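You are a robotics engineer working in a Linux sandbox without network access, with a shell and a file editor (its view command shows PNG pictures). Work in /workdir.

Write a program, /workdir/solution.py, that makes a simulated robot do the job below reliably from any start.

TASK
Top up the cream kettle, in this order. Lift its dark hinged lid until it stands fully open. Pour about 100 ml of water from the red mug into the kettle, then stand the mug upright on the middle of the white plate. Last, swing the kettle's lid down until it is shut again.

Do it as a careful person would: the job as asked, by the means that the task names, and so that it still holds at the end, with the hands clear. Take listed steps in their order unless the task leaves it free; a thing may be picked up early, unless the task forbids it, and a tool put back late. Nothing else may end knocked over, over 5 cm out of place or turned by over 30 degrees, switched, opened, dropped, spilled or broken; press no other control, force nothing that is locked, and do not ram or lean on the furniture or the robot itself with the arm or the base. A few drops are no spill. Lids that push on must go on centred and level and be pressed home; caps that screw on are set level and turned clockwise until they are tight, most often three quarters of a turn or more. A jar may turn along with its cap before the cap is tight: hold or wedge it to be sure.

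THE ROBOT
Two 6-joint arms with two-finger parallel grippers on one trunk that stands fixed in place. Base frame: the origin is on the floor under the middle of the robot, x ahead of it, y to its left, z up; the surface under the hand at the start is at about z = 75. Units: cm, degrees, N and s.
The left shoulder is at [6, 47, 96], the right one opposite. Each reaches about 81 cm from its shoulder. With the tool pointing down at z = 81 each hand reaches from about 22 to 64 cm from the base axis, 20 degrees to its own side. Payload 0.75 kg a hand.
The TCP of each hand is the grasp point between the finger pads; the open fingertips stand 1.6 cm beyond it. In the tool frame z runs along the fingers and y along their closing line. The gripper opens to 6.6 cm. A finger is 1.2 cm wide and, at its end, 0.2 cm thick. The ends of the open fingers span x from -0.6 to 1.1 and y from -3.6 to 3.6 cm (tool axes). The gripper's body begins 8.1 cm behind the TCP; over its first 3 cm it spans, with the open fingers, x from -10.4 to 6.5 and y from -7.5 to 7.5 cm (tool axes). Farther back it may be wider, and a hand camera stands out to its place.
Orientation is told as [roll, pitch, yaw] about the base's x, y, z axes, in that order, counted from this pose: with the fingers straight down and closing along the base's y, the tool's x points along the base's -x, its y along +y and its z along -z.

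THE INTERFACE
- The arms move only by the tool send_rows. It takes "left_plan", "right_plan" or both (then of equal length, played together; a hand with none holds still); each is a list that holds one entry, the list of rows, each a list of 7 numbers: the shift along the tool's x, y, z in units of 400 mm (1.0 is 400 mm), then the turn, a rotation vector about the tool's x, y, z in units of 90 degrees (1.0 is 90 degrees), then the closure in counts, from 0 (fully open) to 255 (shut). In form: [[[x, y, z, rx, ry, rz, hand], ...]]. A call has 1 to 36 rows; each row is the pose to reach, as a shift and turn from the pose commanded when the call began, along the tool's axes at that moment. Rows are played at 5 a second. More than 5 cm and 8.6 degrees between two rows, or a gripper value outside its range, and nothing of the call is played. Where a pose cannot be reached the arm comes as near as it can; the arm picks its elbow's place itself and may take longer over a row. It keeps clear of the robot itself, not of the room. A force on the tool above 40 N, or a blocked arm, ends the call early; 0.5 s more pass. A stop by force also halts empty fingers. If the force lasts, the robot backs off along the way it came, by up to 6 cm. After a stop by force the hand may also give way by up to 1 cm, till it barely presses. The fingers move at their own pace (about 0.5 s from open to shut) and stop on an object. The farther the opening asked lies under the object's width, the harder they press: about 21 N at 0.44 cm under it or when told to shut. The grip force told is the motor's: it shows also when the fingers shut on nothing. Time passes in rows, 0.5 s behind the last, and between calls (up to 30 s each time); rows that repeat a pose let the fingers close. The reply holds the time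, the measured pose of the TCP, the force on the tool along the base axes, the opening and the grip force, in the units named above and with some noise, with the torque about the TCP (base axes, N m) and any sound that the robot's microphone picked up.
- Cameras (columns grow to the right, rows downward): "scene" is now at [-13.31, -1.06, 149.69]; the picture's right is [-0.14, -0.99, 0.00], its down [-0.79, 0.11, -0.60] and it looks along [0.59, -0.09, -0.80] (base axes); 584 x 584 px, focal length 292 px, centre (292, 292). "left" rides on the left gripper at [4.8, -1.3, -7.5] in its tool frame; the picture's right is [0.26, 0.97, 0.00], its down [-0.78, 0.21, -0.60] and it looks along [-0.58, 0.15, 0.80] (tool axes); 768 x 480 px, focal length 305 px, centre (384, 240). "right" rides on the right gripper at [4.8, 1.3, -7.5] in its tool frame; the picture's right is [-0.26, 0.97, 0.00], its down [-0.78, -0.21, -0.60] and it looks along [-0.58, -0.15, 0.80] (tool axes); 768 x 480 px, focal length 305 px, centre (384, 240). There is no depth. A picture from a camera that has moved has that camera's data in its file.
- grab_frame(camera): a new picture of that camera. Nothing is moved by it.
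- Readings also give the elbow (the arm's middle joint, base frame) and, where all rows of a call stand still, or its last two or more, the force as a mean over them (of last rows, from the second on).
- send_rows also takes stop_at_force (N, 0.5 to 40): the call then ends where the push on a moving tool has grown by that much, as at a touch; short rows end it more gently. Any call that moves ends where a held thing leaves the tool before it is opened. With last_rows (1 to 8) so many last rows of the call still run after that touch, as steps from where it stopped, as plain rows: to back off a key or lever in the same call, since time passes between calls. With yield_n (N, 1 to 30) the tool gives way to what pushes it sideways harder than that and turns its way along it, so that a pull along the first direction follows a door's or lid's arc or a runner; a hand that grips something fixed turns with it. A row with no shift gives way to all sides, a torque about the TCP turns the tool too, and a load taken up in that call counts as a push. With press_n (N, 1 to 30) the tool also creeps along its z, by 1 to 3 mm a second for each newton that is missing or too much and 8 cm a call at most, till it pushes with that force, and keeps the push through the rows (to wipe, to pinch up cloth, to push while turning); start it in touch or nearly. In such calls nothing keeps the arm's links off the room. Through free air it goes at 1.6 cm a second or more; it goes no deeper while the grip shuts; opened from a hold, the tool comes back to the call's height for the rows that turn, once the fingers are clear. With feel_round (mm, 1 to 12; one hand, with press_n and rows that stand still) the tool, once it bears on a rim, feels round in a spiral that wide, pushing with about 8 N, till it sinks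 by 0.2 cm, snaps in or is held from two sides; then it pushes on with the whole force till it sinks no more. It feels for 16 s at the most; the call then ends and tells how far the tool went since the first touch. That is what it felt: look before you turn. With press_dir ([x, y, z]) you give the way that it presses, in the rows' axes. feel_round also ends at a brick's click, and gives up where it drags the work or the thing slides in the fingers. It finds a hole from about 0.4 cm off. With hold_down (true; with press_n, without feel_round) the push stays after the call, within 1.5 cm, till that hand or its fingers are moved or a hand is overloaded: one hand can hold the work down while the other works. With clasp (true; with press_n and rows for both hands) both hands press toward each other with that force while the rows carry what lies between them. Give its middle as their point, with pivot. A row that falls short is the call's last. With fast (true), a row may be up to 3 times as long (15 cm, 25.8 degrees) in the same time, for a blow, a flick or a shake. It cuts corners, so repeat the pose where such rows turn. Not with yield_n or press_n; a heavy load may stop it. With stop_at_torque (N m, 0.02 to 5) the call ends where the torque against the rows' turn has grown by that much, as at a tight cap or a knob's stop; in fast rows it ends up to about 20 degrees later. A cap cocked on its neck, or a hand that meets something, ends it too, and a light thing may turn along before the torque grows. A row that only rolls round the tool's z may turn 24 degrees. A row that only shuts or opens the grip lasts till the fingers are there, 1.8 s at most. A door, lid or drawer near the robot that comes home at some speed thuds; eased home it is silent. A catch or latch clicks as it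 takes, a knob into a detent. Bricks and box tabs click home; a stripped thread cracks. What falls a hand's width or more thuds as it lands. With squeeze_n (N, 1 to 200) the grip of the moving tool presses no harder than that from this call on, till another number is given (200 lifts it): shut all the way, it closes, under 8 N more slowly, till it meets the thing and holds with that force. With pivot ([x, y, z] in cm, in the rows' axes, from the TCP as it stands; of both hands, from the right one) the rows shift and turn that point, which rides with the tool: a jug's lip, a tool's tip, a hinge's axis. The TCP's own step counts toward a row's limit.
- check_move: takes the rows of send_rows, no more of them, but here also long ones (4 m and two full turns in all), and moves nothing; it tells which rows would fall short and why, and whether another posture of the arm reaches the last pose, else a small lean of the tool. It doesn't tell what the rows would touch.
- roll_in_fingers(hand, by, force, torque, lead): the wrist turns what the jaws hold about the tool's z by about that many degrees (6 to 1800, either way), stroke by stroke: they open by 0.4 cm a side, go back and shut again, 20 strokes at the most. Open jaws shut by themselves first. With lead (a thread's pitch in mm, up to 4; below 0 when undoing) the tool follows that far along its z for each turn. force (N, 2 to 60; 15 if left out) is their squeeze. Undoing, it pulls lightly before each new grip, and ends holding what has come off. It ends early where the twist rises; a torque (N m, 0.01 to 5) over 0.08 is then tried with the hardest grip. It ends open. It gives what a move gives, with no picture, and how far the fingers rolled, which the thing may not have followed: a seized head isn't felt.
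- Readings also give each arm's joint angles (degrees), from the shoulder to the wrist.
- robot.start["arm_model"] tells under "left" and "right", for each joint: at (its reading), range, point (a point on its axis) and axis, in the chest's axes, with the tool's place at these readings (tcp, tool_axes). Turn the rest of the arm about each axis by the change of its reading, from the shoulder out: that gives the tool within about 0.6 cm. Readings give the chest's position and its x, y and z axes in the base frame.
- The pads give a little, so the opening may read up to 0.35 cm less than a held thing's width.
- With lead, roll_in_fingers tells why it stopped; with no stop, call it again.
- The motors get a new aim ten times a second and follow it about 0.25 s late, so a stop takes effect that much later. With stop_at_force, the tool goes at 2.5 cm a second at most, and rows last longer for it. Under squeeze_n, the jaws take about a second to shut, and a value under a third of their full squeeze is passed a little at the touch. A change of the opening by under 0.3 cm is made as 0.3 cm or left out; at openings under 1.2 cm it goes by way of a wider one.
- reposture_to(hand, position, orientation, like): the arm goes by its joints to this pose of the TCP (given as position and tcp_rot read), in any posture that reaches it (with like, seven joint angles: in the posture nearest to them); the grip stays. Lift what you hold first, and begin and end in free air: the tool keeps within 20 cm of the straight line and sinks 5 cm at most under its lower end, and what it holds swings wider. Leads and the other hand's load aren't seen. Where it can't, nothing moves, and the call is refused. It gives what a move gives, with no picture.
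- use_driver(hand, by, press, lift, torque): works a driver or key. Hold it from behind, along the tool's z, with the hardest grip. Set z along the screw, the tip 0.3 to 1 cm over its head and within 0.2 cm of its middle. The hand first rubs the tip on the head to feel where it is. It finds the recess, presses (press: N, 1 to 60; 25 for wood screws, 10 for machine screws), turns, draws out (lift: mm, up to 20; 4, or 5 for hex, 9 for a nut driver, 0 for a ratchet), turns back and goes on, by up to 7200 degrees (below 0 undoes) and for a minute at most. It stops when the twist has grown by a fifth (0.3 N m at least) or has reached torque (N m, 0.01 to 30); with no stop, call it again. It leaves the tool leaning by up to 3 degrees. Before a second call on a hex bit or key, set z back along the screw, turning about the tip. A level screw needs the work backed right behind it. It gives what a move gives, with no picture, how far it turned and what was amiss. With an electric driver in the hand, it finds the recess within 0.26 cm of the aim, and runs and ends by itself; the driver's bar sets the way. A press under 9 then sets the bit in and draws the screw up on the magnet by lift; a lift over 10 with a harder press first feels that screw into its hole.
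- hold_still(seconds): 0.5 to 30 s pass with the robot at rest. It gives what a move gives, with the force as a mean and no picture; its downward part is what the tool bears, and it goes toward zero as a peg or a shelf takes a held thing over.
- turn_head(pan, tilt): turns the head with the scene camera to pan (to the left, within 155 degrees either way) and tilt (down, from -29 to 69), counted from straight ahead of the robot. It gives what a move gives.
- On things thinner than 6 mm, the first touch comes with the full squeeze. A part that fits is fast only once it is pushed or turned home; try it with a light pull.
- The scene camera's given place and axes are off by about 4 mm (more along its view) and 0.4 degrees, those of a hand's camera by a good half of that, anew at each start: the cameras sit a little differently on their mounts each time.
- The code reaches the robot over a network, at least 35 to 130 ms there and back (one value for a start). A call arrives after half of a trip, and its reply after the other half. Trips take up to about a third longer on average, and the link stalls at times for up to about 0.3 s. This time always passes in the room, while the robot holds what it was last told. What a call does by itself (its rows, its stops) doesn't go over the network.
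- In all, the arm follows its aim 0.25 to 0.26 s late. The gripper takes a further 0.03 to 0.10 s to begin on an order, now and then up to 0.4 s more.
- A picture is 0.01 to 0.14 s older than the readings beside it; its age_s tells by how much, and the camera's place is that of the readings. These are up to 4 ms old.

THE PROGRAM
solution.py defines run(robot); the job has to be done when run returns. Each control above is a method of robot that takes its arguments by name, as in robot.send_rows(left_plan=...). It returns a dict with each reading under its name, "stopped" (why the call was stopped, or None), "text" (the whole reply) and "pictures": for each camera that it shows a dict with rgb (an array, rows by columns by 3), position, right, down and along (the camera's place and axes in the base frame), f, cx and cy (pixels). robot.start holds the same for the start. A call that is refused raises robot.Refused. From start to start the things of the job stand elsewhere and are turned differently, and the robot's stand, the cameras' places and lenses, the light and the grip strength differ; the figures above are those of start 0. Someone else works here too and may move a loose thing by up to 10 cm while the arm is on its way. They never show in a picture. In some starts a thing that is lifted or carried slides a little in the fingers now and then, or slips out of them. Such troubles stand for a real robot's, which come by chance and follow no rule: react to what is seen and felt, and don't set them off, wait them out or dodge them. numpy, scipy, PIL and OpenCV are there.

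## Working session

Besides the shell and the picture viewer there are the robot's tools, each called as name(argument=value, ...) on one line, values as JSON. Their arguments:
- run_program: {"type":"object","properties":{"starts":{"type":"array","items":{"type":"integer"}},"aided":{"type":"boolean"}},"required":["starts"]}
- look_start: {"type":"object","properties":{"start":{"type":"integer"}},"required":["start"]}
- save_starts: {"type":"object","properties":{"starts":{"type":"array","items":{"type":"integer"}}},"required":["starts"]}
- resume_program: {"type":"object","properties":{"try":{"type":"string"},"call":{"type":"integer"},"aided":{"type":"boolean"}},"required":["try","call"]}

Start 0 reads:
time_s: 0.0
left_position: [25.91, 13.03, 115.15]
left_tcp_rot: [0.5, 0.4, -0.2]
left_force: [0.2, -0.6, 0.6]
left_moment: [0.07, 0.02, 0.01]
left_gripper_width: 6.59
left_grip_force: 0.1
left_joint angles: [59.6, 11.0, 0.0, 57.8, 0.1, 111.8, 59.4]
left_elbow: [11.9, 37.0, 124.3]
right_position: [27.78, -8.48, 115.06]
right_tcp_rot: [-0.6, 0.4, 0.1]
right_force: [1.2, 2.1, 2.4]
right_moment: [-0.09, 0.02, -0.02]
right_gripper_width: 6.59
right_grip_force: 0.1
right_joint angles: [60.5, 25.4, 0.0, 35.6, 0.1, 119.7, 60.4]
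right_elbow: [15.0, -31.11, 120.5]
chest position: [0.01, -0.0, 96.01]
chest axes: [[1.0, -0.0002, 0.0], [0.0002, 1.0, 0.0], [0.0, 0.0, 1.0]]
head pan, tilt: [-8.2, 53.3]
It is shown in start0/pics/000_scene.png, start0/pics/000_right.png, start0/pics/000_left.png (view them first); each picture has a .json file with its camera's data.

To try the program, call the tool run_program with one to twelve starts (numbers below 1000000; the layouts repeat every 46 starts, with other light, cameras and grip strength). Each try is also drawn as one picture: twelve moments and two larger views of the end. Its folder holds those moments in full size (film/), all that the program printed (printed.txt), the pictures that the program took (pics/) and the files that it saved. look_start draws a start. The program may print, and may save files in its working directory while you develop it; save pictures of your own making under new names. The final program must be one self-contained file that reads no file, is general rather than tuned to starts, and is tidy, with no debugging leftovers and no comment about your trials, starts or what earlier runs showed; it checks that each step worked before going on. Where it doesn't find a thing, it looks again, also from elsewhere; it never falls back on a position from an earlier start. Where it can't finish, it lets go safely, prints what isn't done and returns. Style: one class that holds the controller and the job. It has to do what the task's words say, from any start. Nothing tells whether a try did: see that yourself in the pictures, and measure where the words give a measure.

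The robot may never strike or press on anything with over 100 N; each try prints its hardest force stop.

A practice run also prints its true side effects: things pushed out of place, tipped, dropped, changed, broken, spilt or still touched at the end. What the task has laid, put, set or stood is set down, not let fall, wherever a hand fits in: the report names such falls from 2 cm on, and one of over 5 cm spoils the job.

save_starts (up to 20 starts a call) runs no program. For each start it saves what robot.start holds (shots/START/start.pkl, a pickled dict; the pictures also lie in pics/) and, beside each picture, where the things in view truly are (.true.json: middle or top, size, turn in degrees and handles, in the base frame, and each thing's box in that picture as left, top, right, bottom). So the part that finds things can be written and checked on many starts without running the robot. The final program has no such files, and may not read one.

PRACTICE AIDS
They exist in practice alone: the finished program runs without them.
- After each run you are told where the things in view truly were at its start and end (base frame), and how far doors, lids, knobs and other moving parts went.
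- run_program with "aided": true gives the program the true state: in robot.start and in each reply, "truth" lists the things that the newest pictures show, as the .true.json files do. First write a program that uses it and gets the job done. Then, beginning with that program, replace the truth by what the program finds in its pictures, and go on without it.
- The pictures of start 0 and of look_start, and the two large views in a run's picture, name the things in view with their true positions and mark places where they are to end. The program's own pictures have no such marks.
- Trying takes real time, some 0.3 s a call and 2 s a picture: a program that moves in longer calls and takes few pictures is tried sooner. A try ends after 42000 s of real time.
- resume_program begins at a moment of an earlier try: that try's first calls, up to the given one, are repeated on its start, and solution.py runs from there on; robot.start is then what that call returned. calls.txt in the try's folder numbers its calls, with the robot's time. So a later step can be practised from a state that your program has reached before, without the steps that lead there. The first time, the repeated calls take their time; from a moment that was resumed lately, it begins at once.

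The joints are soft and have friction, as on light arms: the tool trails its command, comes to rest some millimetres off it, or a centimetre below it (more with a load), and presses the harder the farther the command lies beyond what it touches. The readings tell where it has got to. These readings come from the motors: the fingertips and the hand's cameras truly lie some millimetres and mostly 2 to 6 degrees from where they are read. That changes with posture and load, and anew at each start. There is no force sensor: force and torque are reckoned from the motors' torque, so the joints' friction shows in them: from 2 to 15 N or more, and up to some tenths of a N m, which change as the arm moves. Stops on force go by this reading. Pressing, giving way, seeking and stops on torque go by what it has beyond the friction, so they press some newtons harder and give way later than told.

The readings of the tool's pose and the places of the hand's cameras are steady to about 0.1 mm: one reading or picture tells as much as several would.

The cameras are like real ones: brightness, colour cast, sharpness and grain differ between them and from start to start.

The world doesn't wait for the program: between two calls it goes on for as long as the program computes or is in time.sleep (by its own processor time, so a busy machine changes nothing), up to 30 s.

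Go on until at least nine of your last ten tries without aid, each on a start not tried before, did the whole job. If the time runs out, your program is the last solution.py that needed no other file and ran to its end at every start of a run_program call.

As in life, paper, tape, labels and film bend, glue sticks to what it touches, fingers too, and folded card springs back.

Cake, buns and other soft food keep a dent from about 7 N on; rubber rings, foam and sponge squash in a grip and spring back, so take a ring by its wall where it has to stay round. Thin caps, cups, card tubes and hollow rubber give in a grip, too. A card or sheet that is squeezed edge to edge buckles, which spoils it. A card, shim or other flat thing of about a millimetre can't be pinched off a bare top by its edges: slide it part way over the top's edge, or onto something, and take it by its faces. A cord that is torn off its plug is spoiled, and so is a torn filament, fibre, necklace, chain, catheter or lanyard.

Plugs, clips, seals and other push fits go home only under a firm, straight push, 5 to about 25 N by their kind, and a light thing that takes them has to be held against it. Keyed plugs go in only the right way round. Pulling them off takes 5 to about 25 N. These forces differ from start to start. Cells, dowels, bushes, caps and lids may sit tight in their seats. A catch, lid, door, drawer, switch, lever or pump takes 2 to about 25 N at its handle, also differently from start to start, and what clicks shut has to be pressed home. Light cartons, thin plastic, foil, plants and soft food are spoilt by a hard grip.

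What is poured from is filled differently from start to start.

```bash
cd /workdir && ls -laR . | head -50 && cat start0/pics/*.json; nproc; free -g; python3 -c "import cv2, numpy, scipy; print(cv2.__version__, numpy.__version__, scipy.__version__)"; python3 --version
```

```text
.:
total 16
drwxr-xr-x  4 agent agent 4096 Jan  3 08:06 .
drwxr-xr-x 22 root  root  4096 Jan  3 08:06 ..
drwxr-xr-x  2 agent agent 4096 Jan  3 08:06 pics
drwxr-xr-x  3 agent agent 4096 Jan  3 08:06 start0

./pics:
total 8
drwxr-xr-x 2 agent agent 4096 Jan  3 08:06 .
drwxr-xr-x 4 agent agent 4096 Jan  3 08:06 ..

./start0:
total 12
drwxr-xr-x 3 agent agent 4096 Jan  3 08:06 .
drwxr-xr-x 4 agent agent 4096 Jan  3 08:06 ..
drwxr-xr-x 2 agent agent 4096 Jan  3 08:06 pics

./start0/pics:
total 1360
drwxr-xr-x 2 agent agent   4096 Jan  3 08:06 .
drwxr-xr-x 3 agent agent   4096 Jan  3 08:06 ..
-rw-r--r-- 1 agent agent    195 Jan  1  1970 000_left.json
-rw-r--r-- 1 agent agent 428376 Jan  1  1970 000_left.png
-rw-r--r-- 1 agent agent    198 Jan  1  1970 000_right.json
-rw-r--r-- 1 agent agent 474183 Jan  1  1970 000_right.png
-rw-r--r-- 1 agent agent    198 Jan  1  1970 000_scene.json
-rw-r--r-- 1 agent agent 464772 Jan  1  1970 000_scene.png
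{"position": [21.06, 11.78, 122.74], "right": [-0.2518, 0.9677, 0.0108], "down": [0.7799, 0.1963, 0.5944], "along": [0.573, 0.1581, -0.8041], "f": 304.7, "cx": 384.0, "cy": 240.0, "age_s": 0.038}{"position": [23.12, -7.17, 122.63], "right": [0.2562, 0.9666, -0.0106], "down": [0.7793, -0.2001, 0.5939], "along": [0.5719, -0.1604, -0.8045], "f": 304.7, "cx": 384.0, "cy": 240.0, "age_s": 0.056}{"position": [-13.31, -1.06, 149.69], "right": [-0.1424, -0.9898, 0.0], "down": [-0.7931, 0.1141, -0.5983], "along": [0.5922, -0.0852, -0.8013], "f": 291.5, "cx": 292.0, "cy": 292.0, "age_s": 0.046}2
               total        used        free      shared  buff/cache   available
Mem:               3           0           3           0           0           3
Swap:              0           0           0
4.12.0 2.3.5 1.16.1
Python 3.13.15
```

View /workdir/start0/pics/000_scene.png

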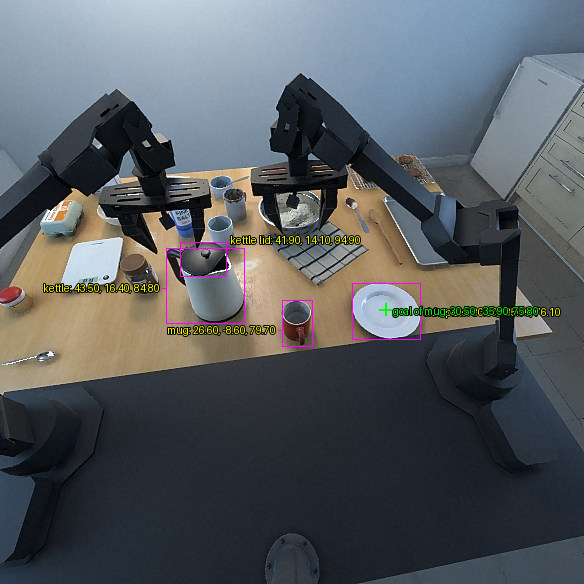

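View /workdir/start0/pics/000_right.png

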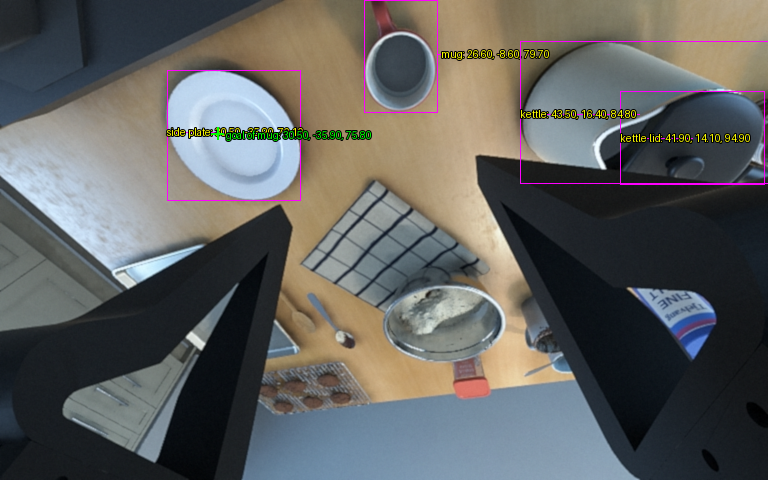

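View /workdir/start0/pics/000_left.png

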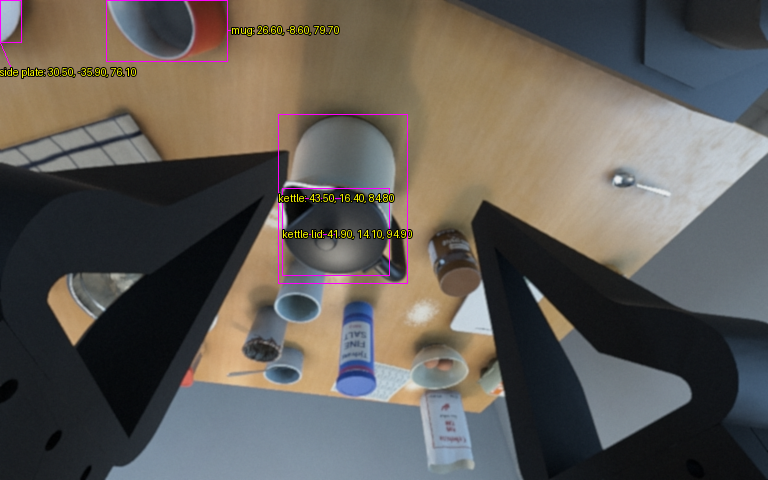

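save_starts(starts=[0,1,2,3,4,5,6,7,8,9,10,11,12,13,14,15,16,17,18,19])

```text
shots/0: start.pkl, pics/000_scene.true.json, pics/000_right.true.json, pics/000_left.true.json
shots/1: start.pkl, pics/000_scene.true.json, pics/000_right.true.json, pics/000_left.true.json
shots/2: start.pkl, pics/000_scene.true.json, pics/000_right.true.json, pics/000_left.true.json
shots/3: start.pkl, pics/000_scene.true.json, pics/000_right.true.json, pics/000_left.true.json
shots/4: start.pkl, pics/000_scene.true.json, pics/000_right.true.json, pics/000_left.true.json
shots/5: start.pkl, pics/000_scene.true.json, pics/000_right.true.json, pics/000_left.true.json
shots/6: start.pkl, pics/000_scene.true.json, pics/000_right.true.json, pics/000_left.true.json
shots/7: start.pkl, pics/000_scene.true.json, pics/000_right.true.json, pics/000_left.true.json
shots/8: start.pkl, pics/000_scene.true.json, pics/000_right.true.json, pics/000_left.true.json
shots/9: start.pkl, pics/000_scene.true.json, pics/000_right.true.json, pics/000_left.true.json
shots/10: start.pkl, pics/000_scene.true.json, pics/000_right.true.json, pics/000_left.true.json
shots/11: start.pkl, pics/000_scene.true.json, pics/000_right.true.json, pics/000_left.true.json
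shots/12: start.pkl, pics/000_scene.true.json, pics/000_right.true.json, pics/000_left.true.json
shots/13: start.pkl, pics/000_scene.true.json, pics/000_right.true.json, pics/000_left.true.json
shots/14: start.pkl, pics/000_scene.true.json, pics/000_right.true.json, pics/000_left.true.json
shots/15: start.pkl, pics/000_scene.true.json, pics/000_right.true.json, pics/000_left.true.json
shots/16: start.pkl, pics/000_scene.true.json, pics/000_right.true.json, pics/000_left.true.json
shots/17: start.pkl, pics/000_scene.true.json, pics/000_right.true.json, pics/000_left.true.json
shots/18: start.pkl, pics/000_scene.true.json, pics/000_right.true.json, pics/000_left.true.json
shots/19: start.pkl, pics/000_scene.true.json, pics/000_right.true.json, pics/000_left.true.json
```

```bash
cd /workdir && ls -R shots/0; cat shots/0/pics/000_scene.true.json; echo; cat shots/0/pics/000_left.true.json; python3 -c "
import pickle,numpy as np
d=pickle.load(open('shots/0/start.pkl','rb'))
for k,v in d.items():
    if k=='pictures':
        for c,p in v.items():
            print(c,{a:(b if a!='rgb' else b.shape) for a,b in p.items()})
    else: print(repr(k),repr(v))
"
```

```text
shots/0:
pics
start.pkl

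shots/0/pics:
000_left.json
000_left.png
000_left.true.json
000_right.json
000_right.png
000_right.true.json
000_scene.json
000_scene.png
000_scene.true.json
{"time_s": 0.0, "things": [{"name": "kettle lid", "centre": [41.9, 14.1, 94.9], "handles": [[41.1, 12.7, 97.2]], "moves": "turns", "axis": [-0.84, 0.54, 0.0], "pivot": [45.1, 19.0, 94.9], "now": -0.0, "shut_open": [0.0, 82.0], "box": [180, 242, 226, 276]}, {"name": "mug", "centre": [26.6, -8.6, 79.7], "size": [11.6, 7.8, 9.5], "yaw": -177.0, "tilt": 0, "foot_top_z": [75.0, 84.5], "handles": [[21.3, -8.9, 80.5]], "box": [282, 300, 312, 346]}, {"name": "kettle", "centre": [43.5, 16.4, 84.8], "size": [21.9, 15.6, 19.6], "yaw": 57.0, "tilt": 0, "foot_top_z": [75.0, 94.6], "handles": [[48.5, 24.3, 86.3]], "box": [166, 248, 244, 323]}, {"name": "side plate", "centre": [30.5, -35.9, 76.1], "size": [20.0, 20.0, 2.2], "yaw": 103.0, "tilt": 0, "foot_top_z": [75.0, 77.2], "box": [352, 283, 420, 339]}]}
{"time_s": 0.0, "things": [{"name": "kettle lid", "centre": [41.9, 14.1, 94.9], "handles": [[41.1, 12.7, 97.2]], "moves": "turns", "axis": [-0.84, 0.54, 0.0], "pivot": [45.1, 19.0, 94.9], "now": -0.0, "shut_open": [0.0, 82.0], "box": [282, 188, 389, 275]}, {"name": "mug", "centre": [26.6, -8.6, 79.7], "size": [11.6, 7.8, 9.5], "yaw": -177.0, "tilt": 0, "foot_top_z": [75.0, 84.5], "handles": [[21.3, -8.9, 80.5]], "box": [106, 0, 227, 61]}, {"name": "kettle", "centre": [43.5, 16.4, 84.8], "size": [21.9, 15.6, 19.6], "yaw": 57.0, "tilt": 0, "foot_top_z": [75.0, 94.6], "handles": [[48.5, 24.3, 86.3]], "box": [278, 114, 407, 283]}, {"name": "side plate", "centre": [30.5, -35.9, 76.1], "size": [20.0, 20.0, 2.2], "yaw": 103.0, "tilt": 0, "foot_top_z": [75.0, 77.2], "box": [0, 0, 21, 42]}]}'stopped' None
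'text' 'time_s: 0.0\nleft_position: [25.91, 13.03, 115.15]\nleft_tcp_rot: [0.5, 0.4, -0.2]\nleft_force: [0.2, -0.6, 0.6]\nleft_moment: [0.07, 0.02, 0.01]\nleft_gripper_width: 6.59\nleft_grip_force: 0.1\nleft_joint angles: [59.6, 11.0, 0.0, 57.8, 0.1, 111.8, 59.4]\nleft_elbow: [11.9, 37.0, 124.3]\nright_position: [27.78, -8.48, 115.06]\nright_tcp_rot: [-0.6, 0.4, 0.1]\nright_force: [1.2, 2.1, 2.4]\nright_moment: [-0.09, 0.02, -0.02]\nright_gripper_width: 6.59\nright_grip_force: 0.1\nright_joint angles: [60.5, 25.4, 0.0, 35.6, 0.1, 119.7, 60.4]\nright_elbow: [15.0, -31.11, 120.5]\nchest position: [0.01, -0.0, 96.01]\nchest axes: [[1.0, -0.0002, 0.0], [0.0002, 1.0, 0.0], [0.0, 0.0, 1.0]]\nhead pan, tilt: [-8.2, 53.3]'
'time_s' 0.0
'left_position' [25.91, 13.03, 115.15]
'left_tcp_rot' [0.5, 0.4, -0.2]
'left_force' [0.2, -0.6, 0.6]
'left_moment' [0.07, 0.02, 0.01]
'left_gripper_width' 6.59
'left_grip_force' 0.1
'left_joint angles' [59.6, 11.0, 0.0, 57.8, 0.1, 111.8, 59.4]
'left_elbow' [11.9, 37.0, 124.3]
'right_position' [27.78, -8.48, 115.06]
'right_tcp_rot' [-0.6, 0.4, 0.1]
'right_force' [1.2, 2.1, 2.4]
'right_moment' [-0.09, 0.02, -0.02]
'right_gripper_width' 6.59
'right_grip_force' 0.1
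'right_joint angles' [60.5, 25.4, 0.0, 35.6, 0.1, 119.7, 60.4]
'right_elbow' [15.0, -31.11, 120.5]
'chest position' [0.01, -0.0, 96.01]
'chest axes' [[1.0, -0.0002, 0.0], [0.0002, 1.0, 0.0], [0.0, 0.0, 1.0]]
'head pan, tilt' [-8.2, 53.3]
scene {'position': array([-13.31,  -1.06, 149.69]), 'right': array([-0.1424, -0.9898,  0.    ]), 'down': array([-0.7931,  0.1141, -0.5983]), 'along': array([ 0.5922, -0.0852, -0.8013]), 'f': 291.5, 'cx': 292.0, 'cy': 292.0, 'age_s': 0.046, 'rgb': (584, 584, 3)}
right {'position': array([ 23.12,  -7.17, 122.63]), 'right': array([ 0.2562,  0.9666, -0.0106]), 'down': array([ 0.7793, -0.2001,  0.5939]), 'along': array([ 0.5719, -0.1604, -0.8045]), 'f': 304.7, 'cx': 384.0, 'cy': 240.0, 'age_s': 0.056, 'rgb': (480, 768, 3)}
left {'position': array([ 21.06,  11.78, 122.74]), 'right': array([-0.2518,  0.9677,  0.0108]), 'down': array([0.7799, 0.1963, 0.5944]), 'along': array([ 0.573 ,  0.1581, -0.8041]), 'f': 304.7, 'cx': 384.0, 'cy': 240.0, 'age_s': 0.038, 'rgb': (480, 768, 3)}
'arm_model' {'left': {'at': [59.58, 11.05, 0.0, 57.81, 0.12, 111.8, 59.42], 'range': [[-175.0, 175.0], [-104.0, 70.0], [0.0, 0.0], [2.0, 178.0], [-175.0, 175.0], [-105.0, 126.0], [-175.0, 175.0]], 'point': [[6.0, 47.0, -4.8], [6.0, 47.0, 0.0], [6.0, 47.0, 0.0], [11.87, 37.0, 28.3], [21.32, 20.92, 35.52], [26.04, 12.88, 39.13], [25.96, 12.97, 28.65]], 'axis': [[0.0, 0.0, -1.0], [0.8623, 0.5064, 0.0], [0.0, 0.0, 0.0], [0.8623, 0.5064, 0.0], [-0.4723, 0.8042, -0.3608], [0.8627, 0.5057, -0.002], [0.0075, -0.0088, 0.9999]], 'slides': [False, False, False, False, False, False, False], 'tcp': [25.9, 13.05, 19.15], 'tool_axes': [[-1.0, 0.0027, 0.0067], [0.0028, 1.0, 0.0088], [-0.0067, 0.0088, -0.9999]]}, 'right': {'at': [60.48, 25.45, 0.0, 35.63, 0.12, 119.67, 60.43], 'range': [[-175.0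, 175.0], [-104.0, 70.0], [0.0, 0.0], [2.0, 178.0], [-175.0, 175.0], [-105.0, 126.0], [-175.0, 175.0]], 'point': [[6.0, -47.0, -4.81], [6.0, -47.0, 0.0], [6.0, -47.0, 0.0], [15.0, -31.1, 24.53], [23.62, -15.87, 34.2], [27.94, -8.25, 39.04], [27.85, -8.36, 28.57]], 'axis': [[0.0, 0.0, 1.0], [-0.8702, 0.4927, 0.0], [0.0, 0.0, 0.0], [-0.8702, 0.4927, 0.0], [0.4312, 0.7617, 0.4837], [-0.8707, 0.4918, 0.0018], [-0.008, -0.0104, -0.9999]], 'slides': [False, False, False, False, False, False, False], 'tcp': [27.79, -8.46, 19.07], 'tool_axes': [[-1.0, -0.0012, 0.0072], [-0.0012, 0.9999, -0.0104], [-0.0072, -0.0104, -0.9999]]}}
```

save_starts(starts=[20,21,22,23,24,25,26,27,28,29,30,31,32,33,34,35])

```text
shots/20: start.pkl, pics/000_scene.true.json, pics/000_right.true.json, pics/000_left.true.json
shots/21: start.pkl, pics/000_scene.true.json, pics/000_right.true.json, pics/000_left.true.json
shots/22: start.pkl, pics/000_scene.true.json, pics/000_right.true.json, pics/000_left.true.json
shots/23: start.pkl, pics/000_scene.true.json, pics/000_right.true.json, pics/000_left.true.json
shots/24: start.pkl, pics/000_scene.true.json, pics/000_right.true.json, pics/000_left.true.json
shots/25: start.pkl, pics/000_scene.true.json, pics/000_right.true.json, pics/000_left.true.json
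shots/26: start.pkl, pics/000_scene.true.json, pics/000_right.true.json, pics/000_left.true.json
shots/27: start.pkl, pics/000_scene.true.json, pics/000_right.true.json, pics/000_left.true.json
shots/28: start.pkl, pics/000_scene.true.json, pics/000_right.true.json, pics/000_left.true.json
shots/29: start.pkl, pics/000_scene.true.json, pics/000_right.true.json, pics/000_left.true.json
shots/30: start.pkl, pics/000_scene.true.json, pics/000_right.true.json, pics/000_left.true.json
shots/31: start.pkl, pics/000_scene.true.json, pics/000_right.true.json, pics/000_left.true.json
shots/32: start.pkl, pics/000_scene.true.json, pics/000_right.true.json, pics/000_left.true.json
shots/33: start.pkl, pics/000_scene.true.json, pics/000_right.true.json, pics/000_left.true.json
shots/34: start.pkl, pics/000_scene.true.json, pics/000_right.true.json, pics/000_left.true.json
shots/35: start.pkl, pics/000_scene.true.json, pics/000_right.true.json, pics/000_left.true.json
```

```bash
cd /workdir && cat > summ.py <<'E'
import pickle,json,numpy as np,os
for s in sorted(map(int,os.listdir('shots'))):
    d=pickle.load(open(f'shots/{s}/start.pkl','rb'))
    T={}
    for c in ['left','right','scene']:
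        for t in json.load(open(f'shots/{s}/pics/000_{c}.true.json'))['things']: T[t['name']]=t
    k=T.get('kettle',{});m=T.get('mug',{});p=T.get('side plate',{});l=T.get('kettle lid',{})
    print(s,'K',k.get('centre'),k.get('size'),k.get('yaw'),'knob',l.get('handles'),l.get('pivot'),l.get('shut_open'),'| M',m.get('centre'),m.get('size'),m.get('yaw'),m.get('handles'),'| P',p.get('centre'),p.get('size'), [n for n in T if n not in('kettle','mug','side plate','kettle lid')])
    print('     ',d['left_position'],d['right_position'],d['chest position'],d['head pan, tilt'],d['pictures']['scene']['position'],d['pictures']['scene']['f'],d['pictures']['left']['f'],d['arm_model']['left']['point'][1])
E
python3 summ.py
```

```text
0 K [43.5, 16.4, 84.8] [21.9, 15.6, 19.6] 57.0 knob [[41.1, 12.7, 97.2]] [45.1, 19.0, 94.9] [0.0, 82.0] | M [26.6, -8.6, 79.7] [11.6, 7.8, 9.5] -177.0 [[21.3, -8.9, 80.5]] | P [30.5, -35.9, 76.1] [20.0, 20.0, 2.2] []
      [25.91, 13.03, 115.15] [27.78, -8.48, 115.06] [0.01, -0.0, 96.01] [-8.2, 53.3] [-13.31  -1.06 149.69] 291.5 304.7 [6.0, 47.0, 0.0]
1 K [47.1, 9.6, 84.8] [21.9, 15.6, 19.6] -31.0 knob [[43.3, 11.8, 97.2]] [49.7, 8.1, 94.9] [0.0, 82.0] | M [33.0, -14.5, 79.7] [11.6, 7.8, 9.5] -7.0 [[38.3, -15.2, 80.5]] | P [33.6, -40.1, 76.1] [20.0, 20.0, 2.2] ['kettle switch']
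      [26.36, 12.15, 115.05] [27.05, -10.56, 115.03] [-0.0, 0.01, 96.01] [-10.1, 55.8] [-13.62  -1.26 149.36] 277.3 304.7 [6.0, 47.0, 0.0]
2 K [51.6, 16.1, 84.8] [21.9, 15.6, 19.6] 112.0 knob [[53.3, 12.0, 97.2]] [50.5, 18.9, 94.9] [0.0, 82.0] | M [34.5, -7.0, 79.7] [11.6, 7.8, 9.5] -60.0 [[37.1, -11.6, 80.5]] | P [31.0, -32.1, 76.1] [20.0, 20.0, 2.2] ['teaspoon']
      [24.23, 66.77, 114.46] [27.91, -7.95, 115.09] [0.0, 0.0, 96.02] [-8.0, 46.2] [-12.66  -1.12 150.65] 250.4 304.7 [6.0, 47.0, 0.0]
3 K [50.1, 12.8, 84.8] [21.9, 15.6, 19.6] 146.0 knob [[53.8, 10.4, 97.2]] [47.6, 14.5, 94.9] [0.0, 82.0] | M [32.0, -16.0, 79.7] [11.6, 7.8, 9.5] 93.0 [[31.7, -10.7, 80.5]] | P [30.0, -34.0, 76.1] [20.0, 20.0, 2.2] ['teaspoon']
      [25.94, 65.1, 114.25] [27.04, -10.55, 115.13] [-0.0, 0.0, 96.0] [-6.2, 54.2] [-13.37  -0.8  149.56] 257.6 304.7 [6.0, 47.0, 0.0]
4 K [60.6, 26.5, 84.8] [21.9, 15.6, 19.6] 84.0 knob [[60.2, 22.1, 97.2]] [60.9, 29.5, 94.9] [0.0, 82.0] | M [39.9, -8.9, 79.7] [11.6, 7.8, 9.5] -147.0 [[35.4, -11.8, 80.5]] | P [36.4, -31.3, 76.1] [20.0, 20.0, 2.2] []
      [28.85, 20.71, 115.11] [28.71, -6.07, 115.07] [0.0, -0.0, 95.99] [0.6, 51.0] [-1.3020e+01  9.0000e-02  1.4998e+02] 224.7 304.7 [6.0, 47.0, 0.0]
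5 K [46.8, 6.7, 84.8] [21.9, 15.6, 19.6] 99.0 knob [[47.5, 2.3, 97.2]] [46.3, 9.7, 94.9] [0.0, 82.0] | M [24.9, -14.6, 79.7] [11.6, 7.8, 9.5] -59.0 [[27.7, -19.2, 80.5]] | P [30.8, -48.8, 76.1] [20.0, 20.0, 2.2] ['lid']
      [27.57, 9.11, 115.06] [30.48, -18.1, 115.1] [0.0, 0.0, 95.99] [-17.5, 58.7] [-14.15  -2.07 149.  ] 295.5 304.7 [6.0, 47.0, 0.0]
6 K [53.7, 31.5, 84.8] [21.9, 15.6, 19.6] 99.0 knob [[54.4, 27.1, 97.2]] [53.3, 34.5, 94.9] [0.0, 82.0] | M [31.4, 3.4, 79.7] [11.6, 7.8, 9.5] -165.0 [[26.2, 2.1, 80.5]] | P [32.7, -21.6, 76.1] [20.0, 20.0, 2.2] ['teaspoon']
      [18.29, 71.01, 114.53] [30.03, -47.0, 115.8] [-0.01, -0.0, 96.0] [-1.6, 53.6] [-13.27  -0.21 149.64] 227.8 304.7 [6.0, 47.0, 0.0]
7 K [52.4, 21.4, 84.8] [21.9, 15.6, 19.6] 109.0 knob [[53.8, 17.2, 97.2]] [51.4, 24.2, 94.9] [0.0, 82.0] | M [29.6, 3.1, 79.7] [11.6, 7.8, 9.5] 143.0 [[25.3, 6.3, 80.5]] | P [30.2, -28.1, 76.1] [20.0, 20.0, 2.2] []
      [28.94, 20.49, 115.16] [27.77, -8.54, 115.04] [-0.0, -0.0, 96.02] [-4.9, 54.9] [-13.43  -0.63 149.48] 258.4 304.7 [6.0, 47.0, 0.0]
8 K [43.4, 6.8, 84.8] [21.9, 15.6, 19.6] -150.0 knob [[47.2, 9.0, 97.2]] [40.8, 5.4, 94.9] [0.0, 82.0] | M [25.5, -16.6, 79.7] [11.6, 7.8, 9.5] -172.0 [[20.2, -17.4, 80.5]] | P [29.1, -36.7, 76.1] [20.0, 20.0, 2.2] ['kettle switch', 'lid']
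      [28.23, 6.96, 114.99] [26.58, -11.62, 115.09] [0.03, 0.0, 95.99] [-12.6, 56.6] [-13.76  -1.55 149.26] 239.1 304.7 [6.0, 47.0, 0.0]
9 K [49.1, 21.1, 84.8] [21.9, 15.6, 19.6] 108.0 knob [[50.5, 16.9, 97.2]] [48.2, 24.0, 94.9] [0.0, 82.0] | M [31.5, -6.4, 79.7] [11.6, 7.8, 9.5] 94.0 [[31.1, -1.1, 80.5]] | P [30.2, -26.6, 76.1] [20.0, 20.0, 2.2] ['lid']
      [29.09, 20.17, 115.18] [29.98, -47.04, 115.74] [0.0, -0.01, 96.0] [-0.3, 51.7] [-1.3080e+01 -5.0000e-02  1.4989e+02] 294.5 304.7 [6.0, 47.0, 0.0]
10 K [59.1, 18.6, 84.8] [21.9, 15.6, 19.6] -173.0 knob [[63.5, 19.1, 97.2]] [56.1, 18.3, 94.9] [0.0, 82.0] | M [37.5, -3.7, 79.7] [11.6, 7.8, 9.5] -166.0 [[32.3, -5.0, 80.5]] | P [33.9, -23.0, 76.1] [20.0, 20.0, 2.2] ['teaspoon']
      [22.7, 68.11, 114.62] [30.04, -47.02, 115.75] [0.01, -0.0, 95.99] [-1.5, 52.9] [-13.21  -0.2  149.73] 269.5 304.7 [6.0, 47.0, 0.0]
11 K [53.2, 23.5, 84.8] [21.9, 15.6, 19.6] -6.0 knob [[48.8, 23.9, 97.2]] [56.2, 23.2, 94.9] [0.0, 82.0] | M [32.3, 9.6, 79.7] [11.6, 7.8, 9.5] 9.0 [[37.6, 10.5, 80.5]] | P [33.5, -13.8, 76.1] [20.0, 20.0, 2.2] []
      [28.7, 20.81, 115.22] [30.02, -47.02, 115.76] [-0.0, 0.01, 96.01] [2.9, 54.4] [-13.36   0.37 149.54] 301.6 304.7 [6.0, 47.0, 0.0]
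12 K [38.9, 16.5, 84.8] [21.9, 15.6, 19.6] 97.0 knob [[39.5, 12.1, 97.2]] [38.5, 19.5, 94.9] [0.0, 82.0] | M [27.4, -14.4, 79.7] [11.6, 7.8, 9.5] -121.0 [[24.6, -19.0, 80.5]] | P [31.2, -34.2, 76.1] [20.0, 20.0, 2.2] []
      [26.59, 11.72, 115.13] [27.97, -7.79, 115.08] [-0.0, -0.01, 95.99] [-3.8, 56.7] [-13.62  -0.47 149.25] 236.4 304.7 [6.0, 47.0, 0.0]
13 K [45.0, 15.4, 84.8] [21.9, 15.6, 19.6] 96.0 knob [[45.4, 11.0, 97.2]] [44.7, 18.4, 94.9] [0.0, 82.0] | M [28.9, -8.2, 79.7] [11.6, 7.8, 9.5] -72.0 [[30.6, -13.3, 80.5]] | P [29.6, -42.8, 76.1] [20.0, 20.0, 2.2] []
      [25.91, 13.04, 115.12] [27.72, -8.63, 115.07] [0.02, -0.0, 96.01] [-14.0, 61.7] [-14.36  -1.57 148.66] 235.4 304.7 [6.0, 47.0, 0.0]
14 K [53.7, 28.3, 84.8] [21.9, 15.6, 19.6] 84.0 knob [[53.2, 23.9, 97.2]] [54.0, 31.3, 94.9] [0.0, 82.0] | M [39.6, 4.6, 79.7] [11.6, 7.8, 9.5] 73.0 [[41.2, 9.7, 80.5]] | P [37.8, -29.5, 76.1] [20.0, 20.0, 2.2] []
      [26.77, 23.28, 118.45] [30.03, -47.04, 115.75] [-0.01, 0.0, 95.99] [-0.5, 43.3] [-1.2340e+01 -7.0000e-02  1.5107e+02] 242.0 304.7 [6.0, 47.0, 0.0]
15 K [38.7, 13.2, 84.8] [21.9, 15.6, 19.6] 82.0 knob [[38.0, 8.8, 97.2]] [39.1, 16.2, 94.9] [0.0, 82.0] | M [31.1, -25.4, 79.7] [11.6, 7.8, 9.5] 171.0 [[25.8, -24.6, 80.5]] | P [30.6, -43.8, 76.1] [20.0, 20.0, 2.2] []
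      [27.16, 10.39, 115.07] [30.1, -18.86, 115.14] [-0.02, 0.01, 96.0] [-12.5, 45.8] [-12.74  -1.76 150.71] 287.5 304.7 [6.0, 47.0, 0.0]
16 K [55.6, 18.8, 84.8] [21.9, 15.6, 19.6] -102.0 knob [[56.5, 23.1, 97.2]] [55.0, 15.9, 94.9] [0.0, 82.0] | M [32.5, -8.3, 79.7] [11.6, 7.8, 9.5] 175.0 [[27.2, -7.8, 80.5]] | P [34.0, -42.8, 76.1] [20.0, 20.0, 2.2] ['teaspoon']
      [23.83, 67.22, 114.54] [27.43, -9.33, 115.09] [-0.0, 0.0, 96.01] [-13.0, 58.5] [-13.98  -1.55 149.03] 220.8 304.7 [6.0, 47.0, 0.0]
17 K [48.5, 16.9, 84.8] [21.9, 15.6, 19.6] 79.0 knob [[47.7, 12.5, 97.2]] [49.1, 19.8, 94.9] [0.0, 82.0] | M [29.7, -5.3, 79.7] [11.6, 7.8, 9.5] 179.0 [[24.4, -5.2, 80.5]] | P [29.9, -34.9, 76.1] [20.0, 20.0, 2.2] ['lid']
      [29.86, 19.09, 115.2] [30.04, -47.04, 115.8] [-0.01, -0.01, 96.01] [-5.8, 55.2] [-13.48  -0.73 149.43] 278.3 304.7 [6.0, 47.0, 0.0]
18 K [53.1, 12.9, 84.8] [21.9, 15.6, 19.6] 115.0 knob [[54.9, 8.8, 97.2]] [51.8, 15.6, 94.9] [0.0, 82.0] | M [38.2, -15.3, 79.7] [11.6, 7.8, 9.5] -54.0 [[41.4, -19.6, 80.5]] | P [35.7, -39.2, 76.1] [20.0, 20.0, 2.2] ['teaspoon']
      [26.18, 64.8, 114.39] [26.64, -11.58, 115.09] [-0.0, 0.01, 96.01] [-6.0, 52.1] [-13.16  -0.79 149.85] 259.1 304.7 [6.0, 47.0, 0.0]
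19 K [43.8, 13.6, 84.8] [21.9, 15.6, 19.6] -155.0 knob [[47.8, 15.4, 97.2]] [41.0, 12.3, 94.9] [0.0, 82.0] | M [35.3, -12.3, 79.7] [11.6, 7.8, 9.5] -70.0 [[37.1, -17.3, 80.5]] | P [29.8, -32.4, 76.1] [20.0, 20.0, 2.2] ['kettle switch']
      [26.35, 12.26, 115.18] [27.08, -10.47, 115.01] [0.0, 0.0, 96.01] [-2.9, 42.9] [-12.33  -0.41 151.12] 235.8 304.7 [6.0, 47.0, 0.0]
20 K [50.5, 11.2, 84.8] [21.9, 15.6, 19.6] 65.0 knob [[48.7, 7.1, 97.2]] [51.8, 13.9, 94.9] [0.0, 82.0] | M [34.1, -10.2, 79.7] [11.6, 7.8, 9.5] -78.0 [[35.2, -15.4, 80.5]] | P [33.6, -44.2, 76.1] [20.0, 20.0, 2.2] []
      [27.26, 10.01, 115.05] [30.47, -18.2, 115.11] [0.01, 0.0, 96.0] [-15.9, 45.1] [-12.8   -2.26 150.8 ] 280.3 304.7 [6.0, 47.0, 0.0]
21 K [57.1, 7.6, 84.8] [21.9, 15.6, 19.6] 96.0 knob [[57.5, 3.2, 97.2]] [56.8, 10.6, 94.9] [0.0, 82.0] | M [36.6, -2.3, 79.7] [11.6, 7.8, 9.5] 167.0 [[31.3, -1.1, 80.5]] | P [31.7, -43.3, 76.1] [20.0, 20.0, 2.2] ['teaspoon']
      [26.95, 63.89, 114.29] [30.87, -17.36, 115.11] [0.02, -0.01, 96.01] [-16.3, 48.3] [-13.09  -2.22 150.35] 284.2 304.7 [6.0, 47.0, 0.0]
22 K [47.6, 11.9, 84.8] [21.9, 15.6, 19.6] 69.0 knob [[46.0, 7.8, 97.2]] [48.7, 14.7, 94.9] [0.0, 82.0] | M [30.3, -12.5, 79.7] [11.6, 7.8, 9.5] -82.0 [[31.1, -17.8, 80.5]] | P [31.3, -38.6, 76.1] [20.0, 20.0, 2.2] ['lid']
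      [26.9, 11.02, 115.16] [26.97, -10.72, 115.1] [0.01, 0.01, 95.99] [-11.8, 49.3] [-13.03  -1.61 150.2 ] 282.9 304.7 [6.0, 47.0, 0.0]
23 K [47.9, 22.0, 84.8] [21.9, 15.6, 19.6] 90.0 knob [[47.9, 17.6, 97.2]] [47.9, 25.1, 94.9] [0.0, 82.0] | M [30.3, 1.8, 79.7] [11.6, 7.8, 9.5] 129.0 [[26.9, 5.9, 80.5]] | P [28.9, -21.8, 76.1] [20.0, 20.0, 2.2] ['lid']
      [28.31, 21.43, 115.15] [30.03, -47.03, 115.74] [-0.01, 0.02, 95.99] [2.6, 45.0] [-12.49   0.37 150.82] 250.3 304.7 [6.0, 47.0, 0.0]
24 K [52.8, 19.0, 84.8] [21.9, 15.6, 19.6] -124.0 knob [[55.3, 22.7, 97.2]] [51.1, 16.5, 94.9] [0.0, 82.0] | M [32.6, -0.1, 79.7] [11.6, 7.8, 9.5] -110.0 [[30.8, -5.1, 80.5]] | P [32.4, -28.4, 76.1] [20.0, 20.0, 2.2] ['kettle switch']
      [28.24, 21.5, 115.2] [30.03, -47.0, 115.77] [-0.01, -0.0, 96.0] [-2.2, 52.0] [-13.12  -0.29 149.85] 238.9 304.7 [6.0, 47.0, 0.0]
25 K [56.0, 26.7, 84.8] [21.9, 15.6, 19.6] -57.0 knob [[53.6, 30.4, 97.2]] [57.7, 24.2, 94.9] [0.0, 82.0] | M [48.4, -1.3, 79.7] [11.6, 7.8, 9.5] -165.0 [[43.2, -2.7, 80.5]] | P [42.8, -27.9, 76.1] [20.0, 20.0, 2.2] []
      [28.35, 21.36, 118.51] [30.02, -46.99, 115.7] [-0.01, 0.0, 95.99] [1.3, 47.8] [-12.72   0.18 150.42] 240.2 304.7 [6.0, 47.0, 0.0]
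26 K [59.3, 25.4, 84.8] [21.9, 15.6, 19.6] -92.0 knob [[59.4, 29.8, 97.2]] [59.2, 22.4, 94.9] [0.0, 82.0] | M [38.2, 3.7, 79.7] [11.6, 7.8, 9.5] -159.0 [[33.2, 1.8, 80.5]] | P [33.6, -25.9, 76.1] [20.0, 20.0, 2.2] ['kettle switch']
      [30.46, 28.76, 115.22] [30.06, -47.02, 115.77] [0.0, -0.01, 95.99] [1.1, 50.9] [-13.     0.15 150.  ] 238.3 304.7 [6.0, 47.0, 0.0]
27 K [48.9, 20.8, 84.8] [21.9, 15.6, 19.6] -3.0 knob [[44.5, 21.1, 97.2]] [51.9, 20.6, 94.9] [0.0, 82.0] | M [28.7, -4.6, 79.7] [11.6, 7.8, 9.5] 139.0 [[24.7, -1.1, 80.5]] | P [31.7, -35.2, 76.1] [20.0, 20.0, 2.2] ['kettle switch', 'lid']
      [30.71, 17.8, 115.17] [27.71, -8.85, 115.06] [-0.0, 0.0, 95.99] [-5.6, 51.6] [-13.12  -0.74 149.9 ] 297.6 304.7 [6.0, 47.0, 0.0]
28 K [57.3, 34.2, 84.8] [21.9, 15.6, 19.6] -13.0 knob [[52.9, 35.2, 97.2]] [60.2, 33.5, 94.9] [0.0, 82.0] | M [41.8, 7.1, 79.7] [11.6, 7.8, 9.5] 80.0 [[42.8, 12.3, 80.5]] | P [37.6, -13.9, 76.1] [20.0, 20.0, 2.2] []
      [32.42, 37.25, 115.19] [30.03, -46.98, 115.72] [0.0, 0.0, 96.01] [7.8, 44.5] [-12.52   1.12 150.88] 251.3 304.7 [6.0, 47.0, 0.0]
29 K [50.7, 17.0, 84.8] [21.9, 15.6, 19.6] -158.0 knob [[54.8, 18.7, 97.2]] [47.9, 15.9, 94.9] [0.0, 82.0] | M [33.0, -4.0, 79.7] [11.6, 7.8, 9.5] 4.0 [[38.3, -3.6, 80.5]] | P [33.2, -24.2, 76.1] [20.0, 20.0, 2.2] ['kettle switch']
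      [29.05, 20.34, 117.8] [29.97, -47.01, 115.72] [-0.01, 0.01, 95.99] [-5.6, 51.2] [-13.08  -0.75 149.95] 228.0 304.7 [6.0, 47.0, 0.0]
30 K [55.4, 30.0, 84.8] [21.9, 15.6, 19.6] 103.0 knob [[56.4, 25.6, 97.2]] [54.8, 32.9, 94.9] [0.0, 82.0] | M [30.4, 3.1, 79.7] [11.6, 7.8, 9.5] -93.0 [[30.1, -2.2, 80.5]] | P [31.9, -20.8, 76.1] [20.0, 20.0, 2.2] []
      [30.22, 29.04, 115.24] [30.0, -47.01, 115.81] [0.0, -0.01, 95.98] [5.2, 54.8] [-13.43   0.66 149.48] 224.5 304.7 [6.0, 47.0, 0.0]
31 K [49.4, 14.6, 84.8] [21.9, 15.6, 19.6] 23.0 knob [[45.3, 12.9, 97.2]] [52.1, 15.8, 94.9] [0.0, 82.0] | M [34.9, -16.1, 79.7] [11.6, 7.8, 9.5] 116.0 [[32.6, -11.3, 80.5]] | P [37.5, -37.5, 76.1] [20.0, 20.0, 2.2] []
      [27.39, 9.83, 115.06] [26.81, -11.09, 115.07] [0.03, -0.01, 96.01] [-11.0, 45.6] [-12.67  -1.55 150.74] 274.9 304.7 [6.0, 47.0, 0.0]
32 K [43.7, 35.9, 84.8] [21.9, 15.6, 19.6] -175.0 knob [[48.1, 36.3, 97.2]] [40.7, 35.7, 94.9] [0.0, 82.0] | M [32.8, 1.2, 79.7] [11.6, 7.8, 9.5] 140.0 [[28.7, 4.6, 80.5]] | P [33.3, -22.8, 76.1] [20.0, 20.0, 2.2] ['kettle switch', 'lid', 'choc spread jar']
      [34.36, 38.18, 115.17] [30.03, -47.0, 115.82] [0.01, 0.0, 96.01] [6.3, 50.8] [-13.04   0.84 150.01] 244.6 304.7 [6.0, 47.0, 0.0]
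33 K [48.5, 11.5, 84.8] [21.9, 15.6, 19.6] -77.0 knob [[47.5, 15.8, 97.2]] [49.2, 8.6, 94.9] [0.0, 82.0] | M [29.4, -14.2, 79.7] [11.6, 7.8, 9.5] 45.0 [[33.1, -10.4, 80.5]] | P [28.8, -37.5, 76.1] [20.0, 20.0, 2.2] ['teaspoon', 'kettle switch', 'dial']
      [25.83, 65.28, 114.46] [27.4, -9.57, 115.01] [0.03, -0.01, 95.99] [-12.3, 50.1] [-13.1   -1.65 150.11] 266.5 304.7 [6.0, 47.0, 0.0]
34 K [51.4, 23.3, 84.8] [21.9, 15.6, 19.6] 175.0 knob [[55.8, 22.9, 97.2]] [48.4, 23.6, 94.9] [0.0, 82.0] | M [36.3, -5.4, 79.7] [11.6, 7.8, 9.5] -55.0 [[39.4, -9.7, 80.5]] | P [30.7, -31.6, 76.1] [20.0, 20.0, 2.2] []
      [28.69, 20.79, 115.16] [27.77, -8.48, 115.0] [-0.0, -0.01, 95.98] [-6.0, 47.6] [-12.75  -0.84 150.44] 294.0 304.7 [6.0, 47.0, 0.0]
35 K [51.7, 9.8, 84.8] [21.9, 15.6, 19.6] -20.0 knob [[47.5, 11.3, 97.2]] [54.5, 8.8, 94.9] [0.0, 82.0] | M [39.8, -18.6, 79.7] [11.6, 7.8, 9.5] -54.0 [[43.0, -22.9, 80.5]] | P [34.0, -40.4, 76.1] [20.0, 20.0, 2.2] []
      [27.46, 9.53, 115.07] [31.04, -17.16, 115.16] [0.01, -0.0, 96.0] [-12.5, 56.4] [-13.74  -1.54 149.29] 265.6 304.7 [6.0, 47.0, 0.0]
```

```bash
cd /workdir && mkdir -p v && cat > mont.py <<'E'
import pickle,json,numpy as np,os,cv2,sys
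def load(s): return pickle.load(open(f'shots/{s}/start.pkl','rb'))
for g in range(4):
    ims=[]
    for s in range(g*9,g*9+9):
        im=load(s)['pictures']['scene']['rgb'][:,:,::-1].copy()
        cv2.putText(im,str(s),(10,30),0,1,(0,255,255),2)
        ims.append(im[0:440])
    cv2.imwrite(f'v/m{g}.png',np.vstack([np.hstack(ims[i*3:i*3+3]) for i in range(3)]))
E
python3 mont.py
```

```text
(no output)
```

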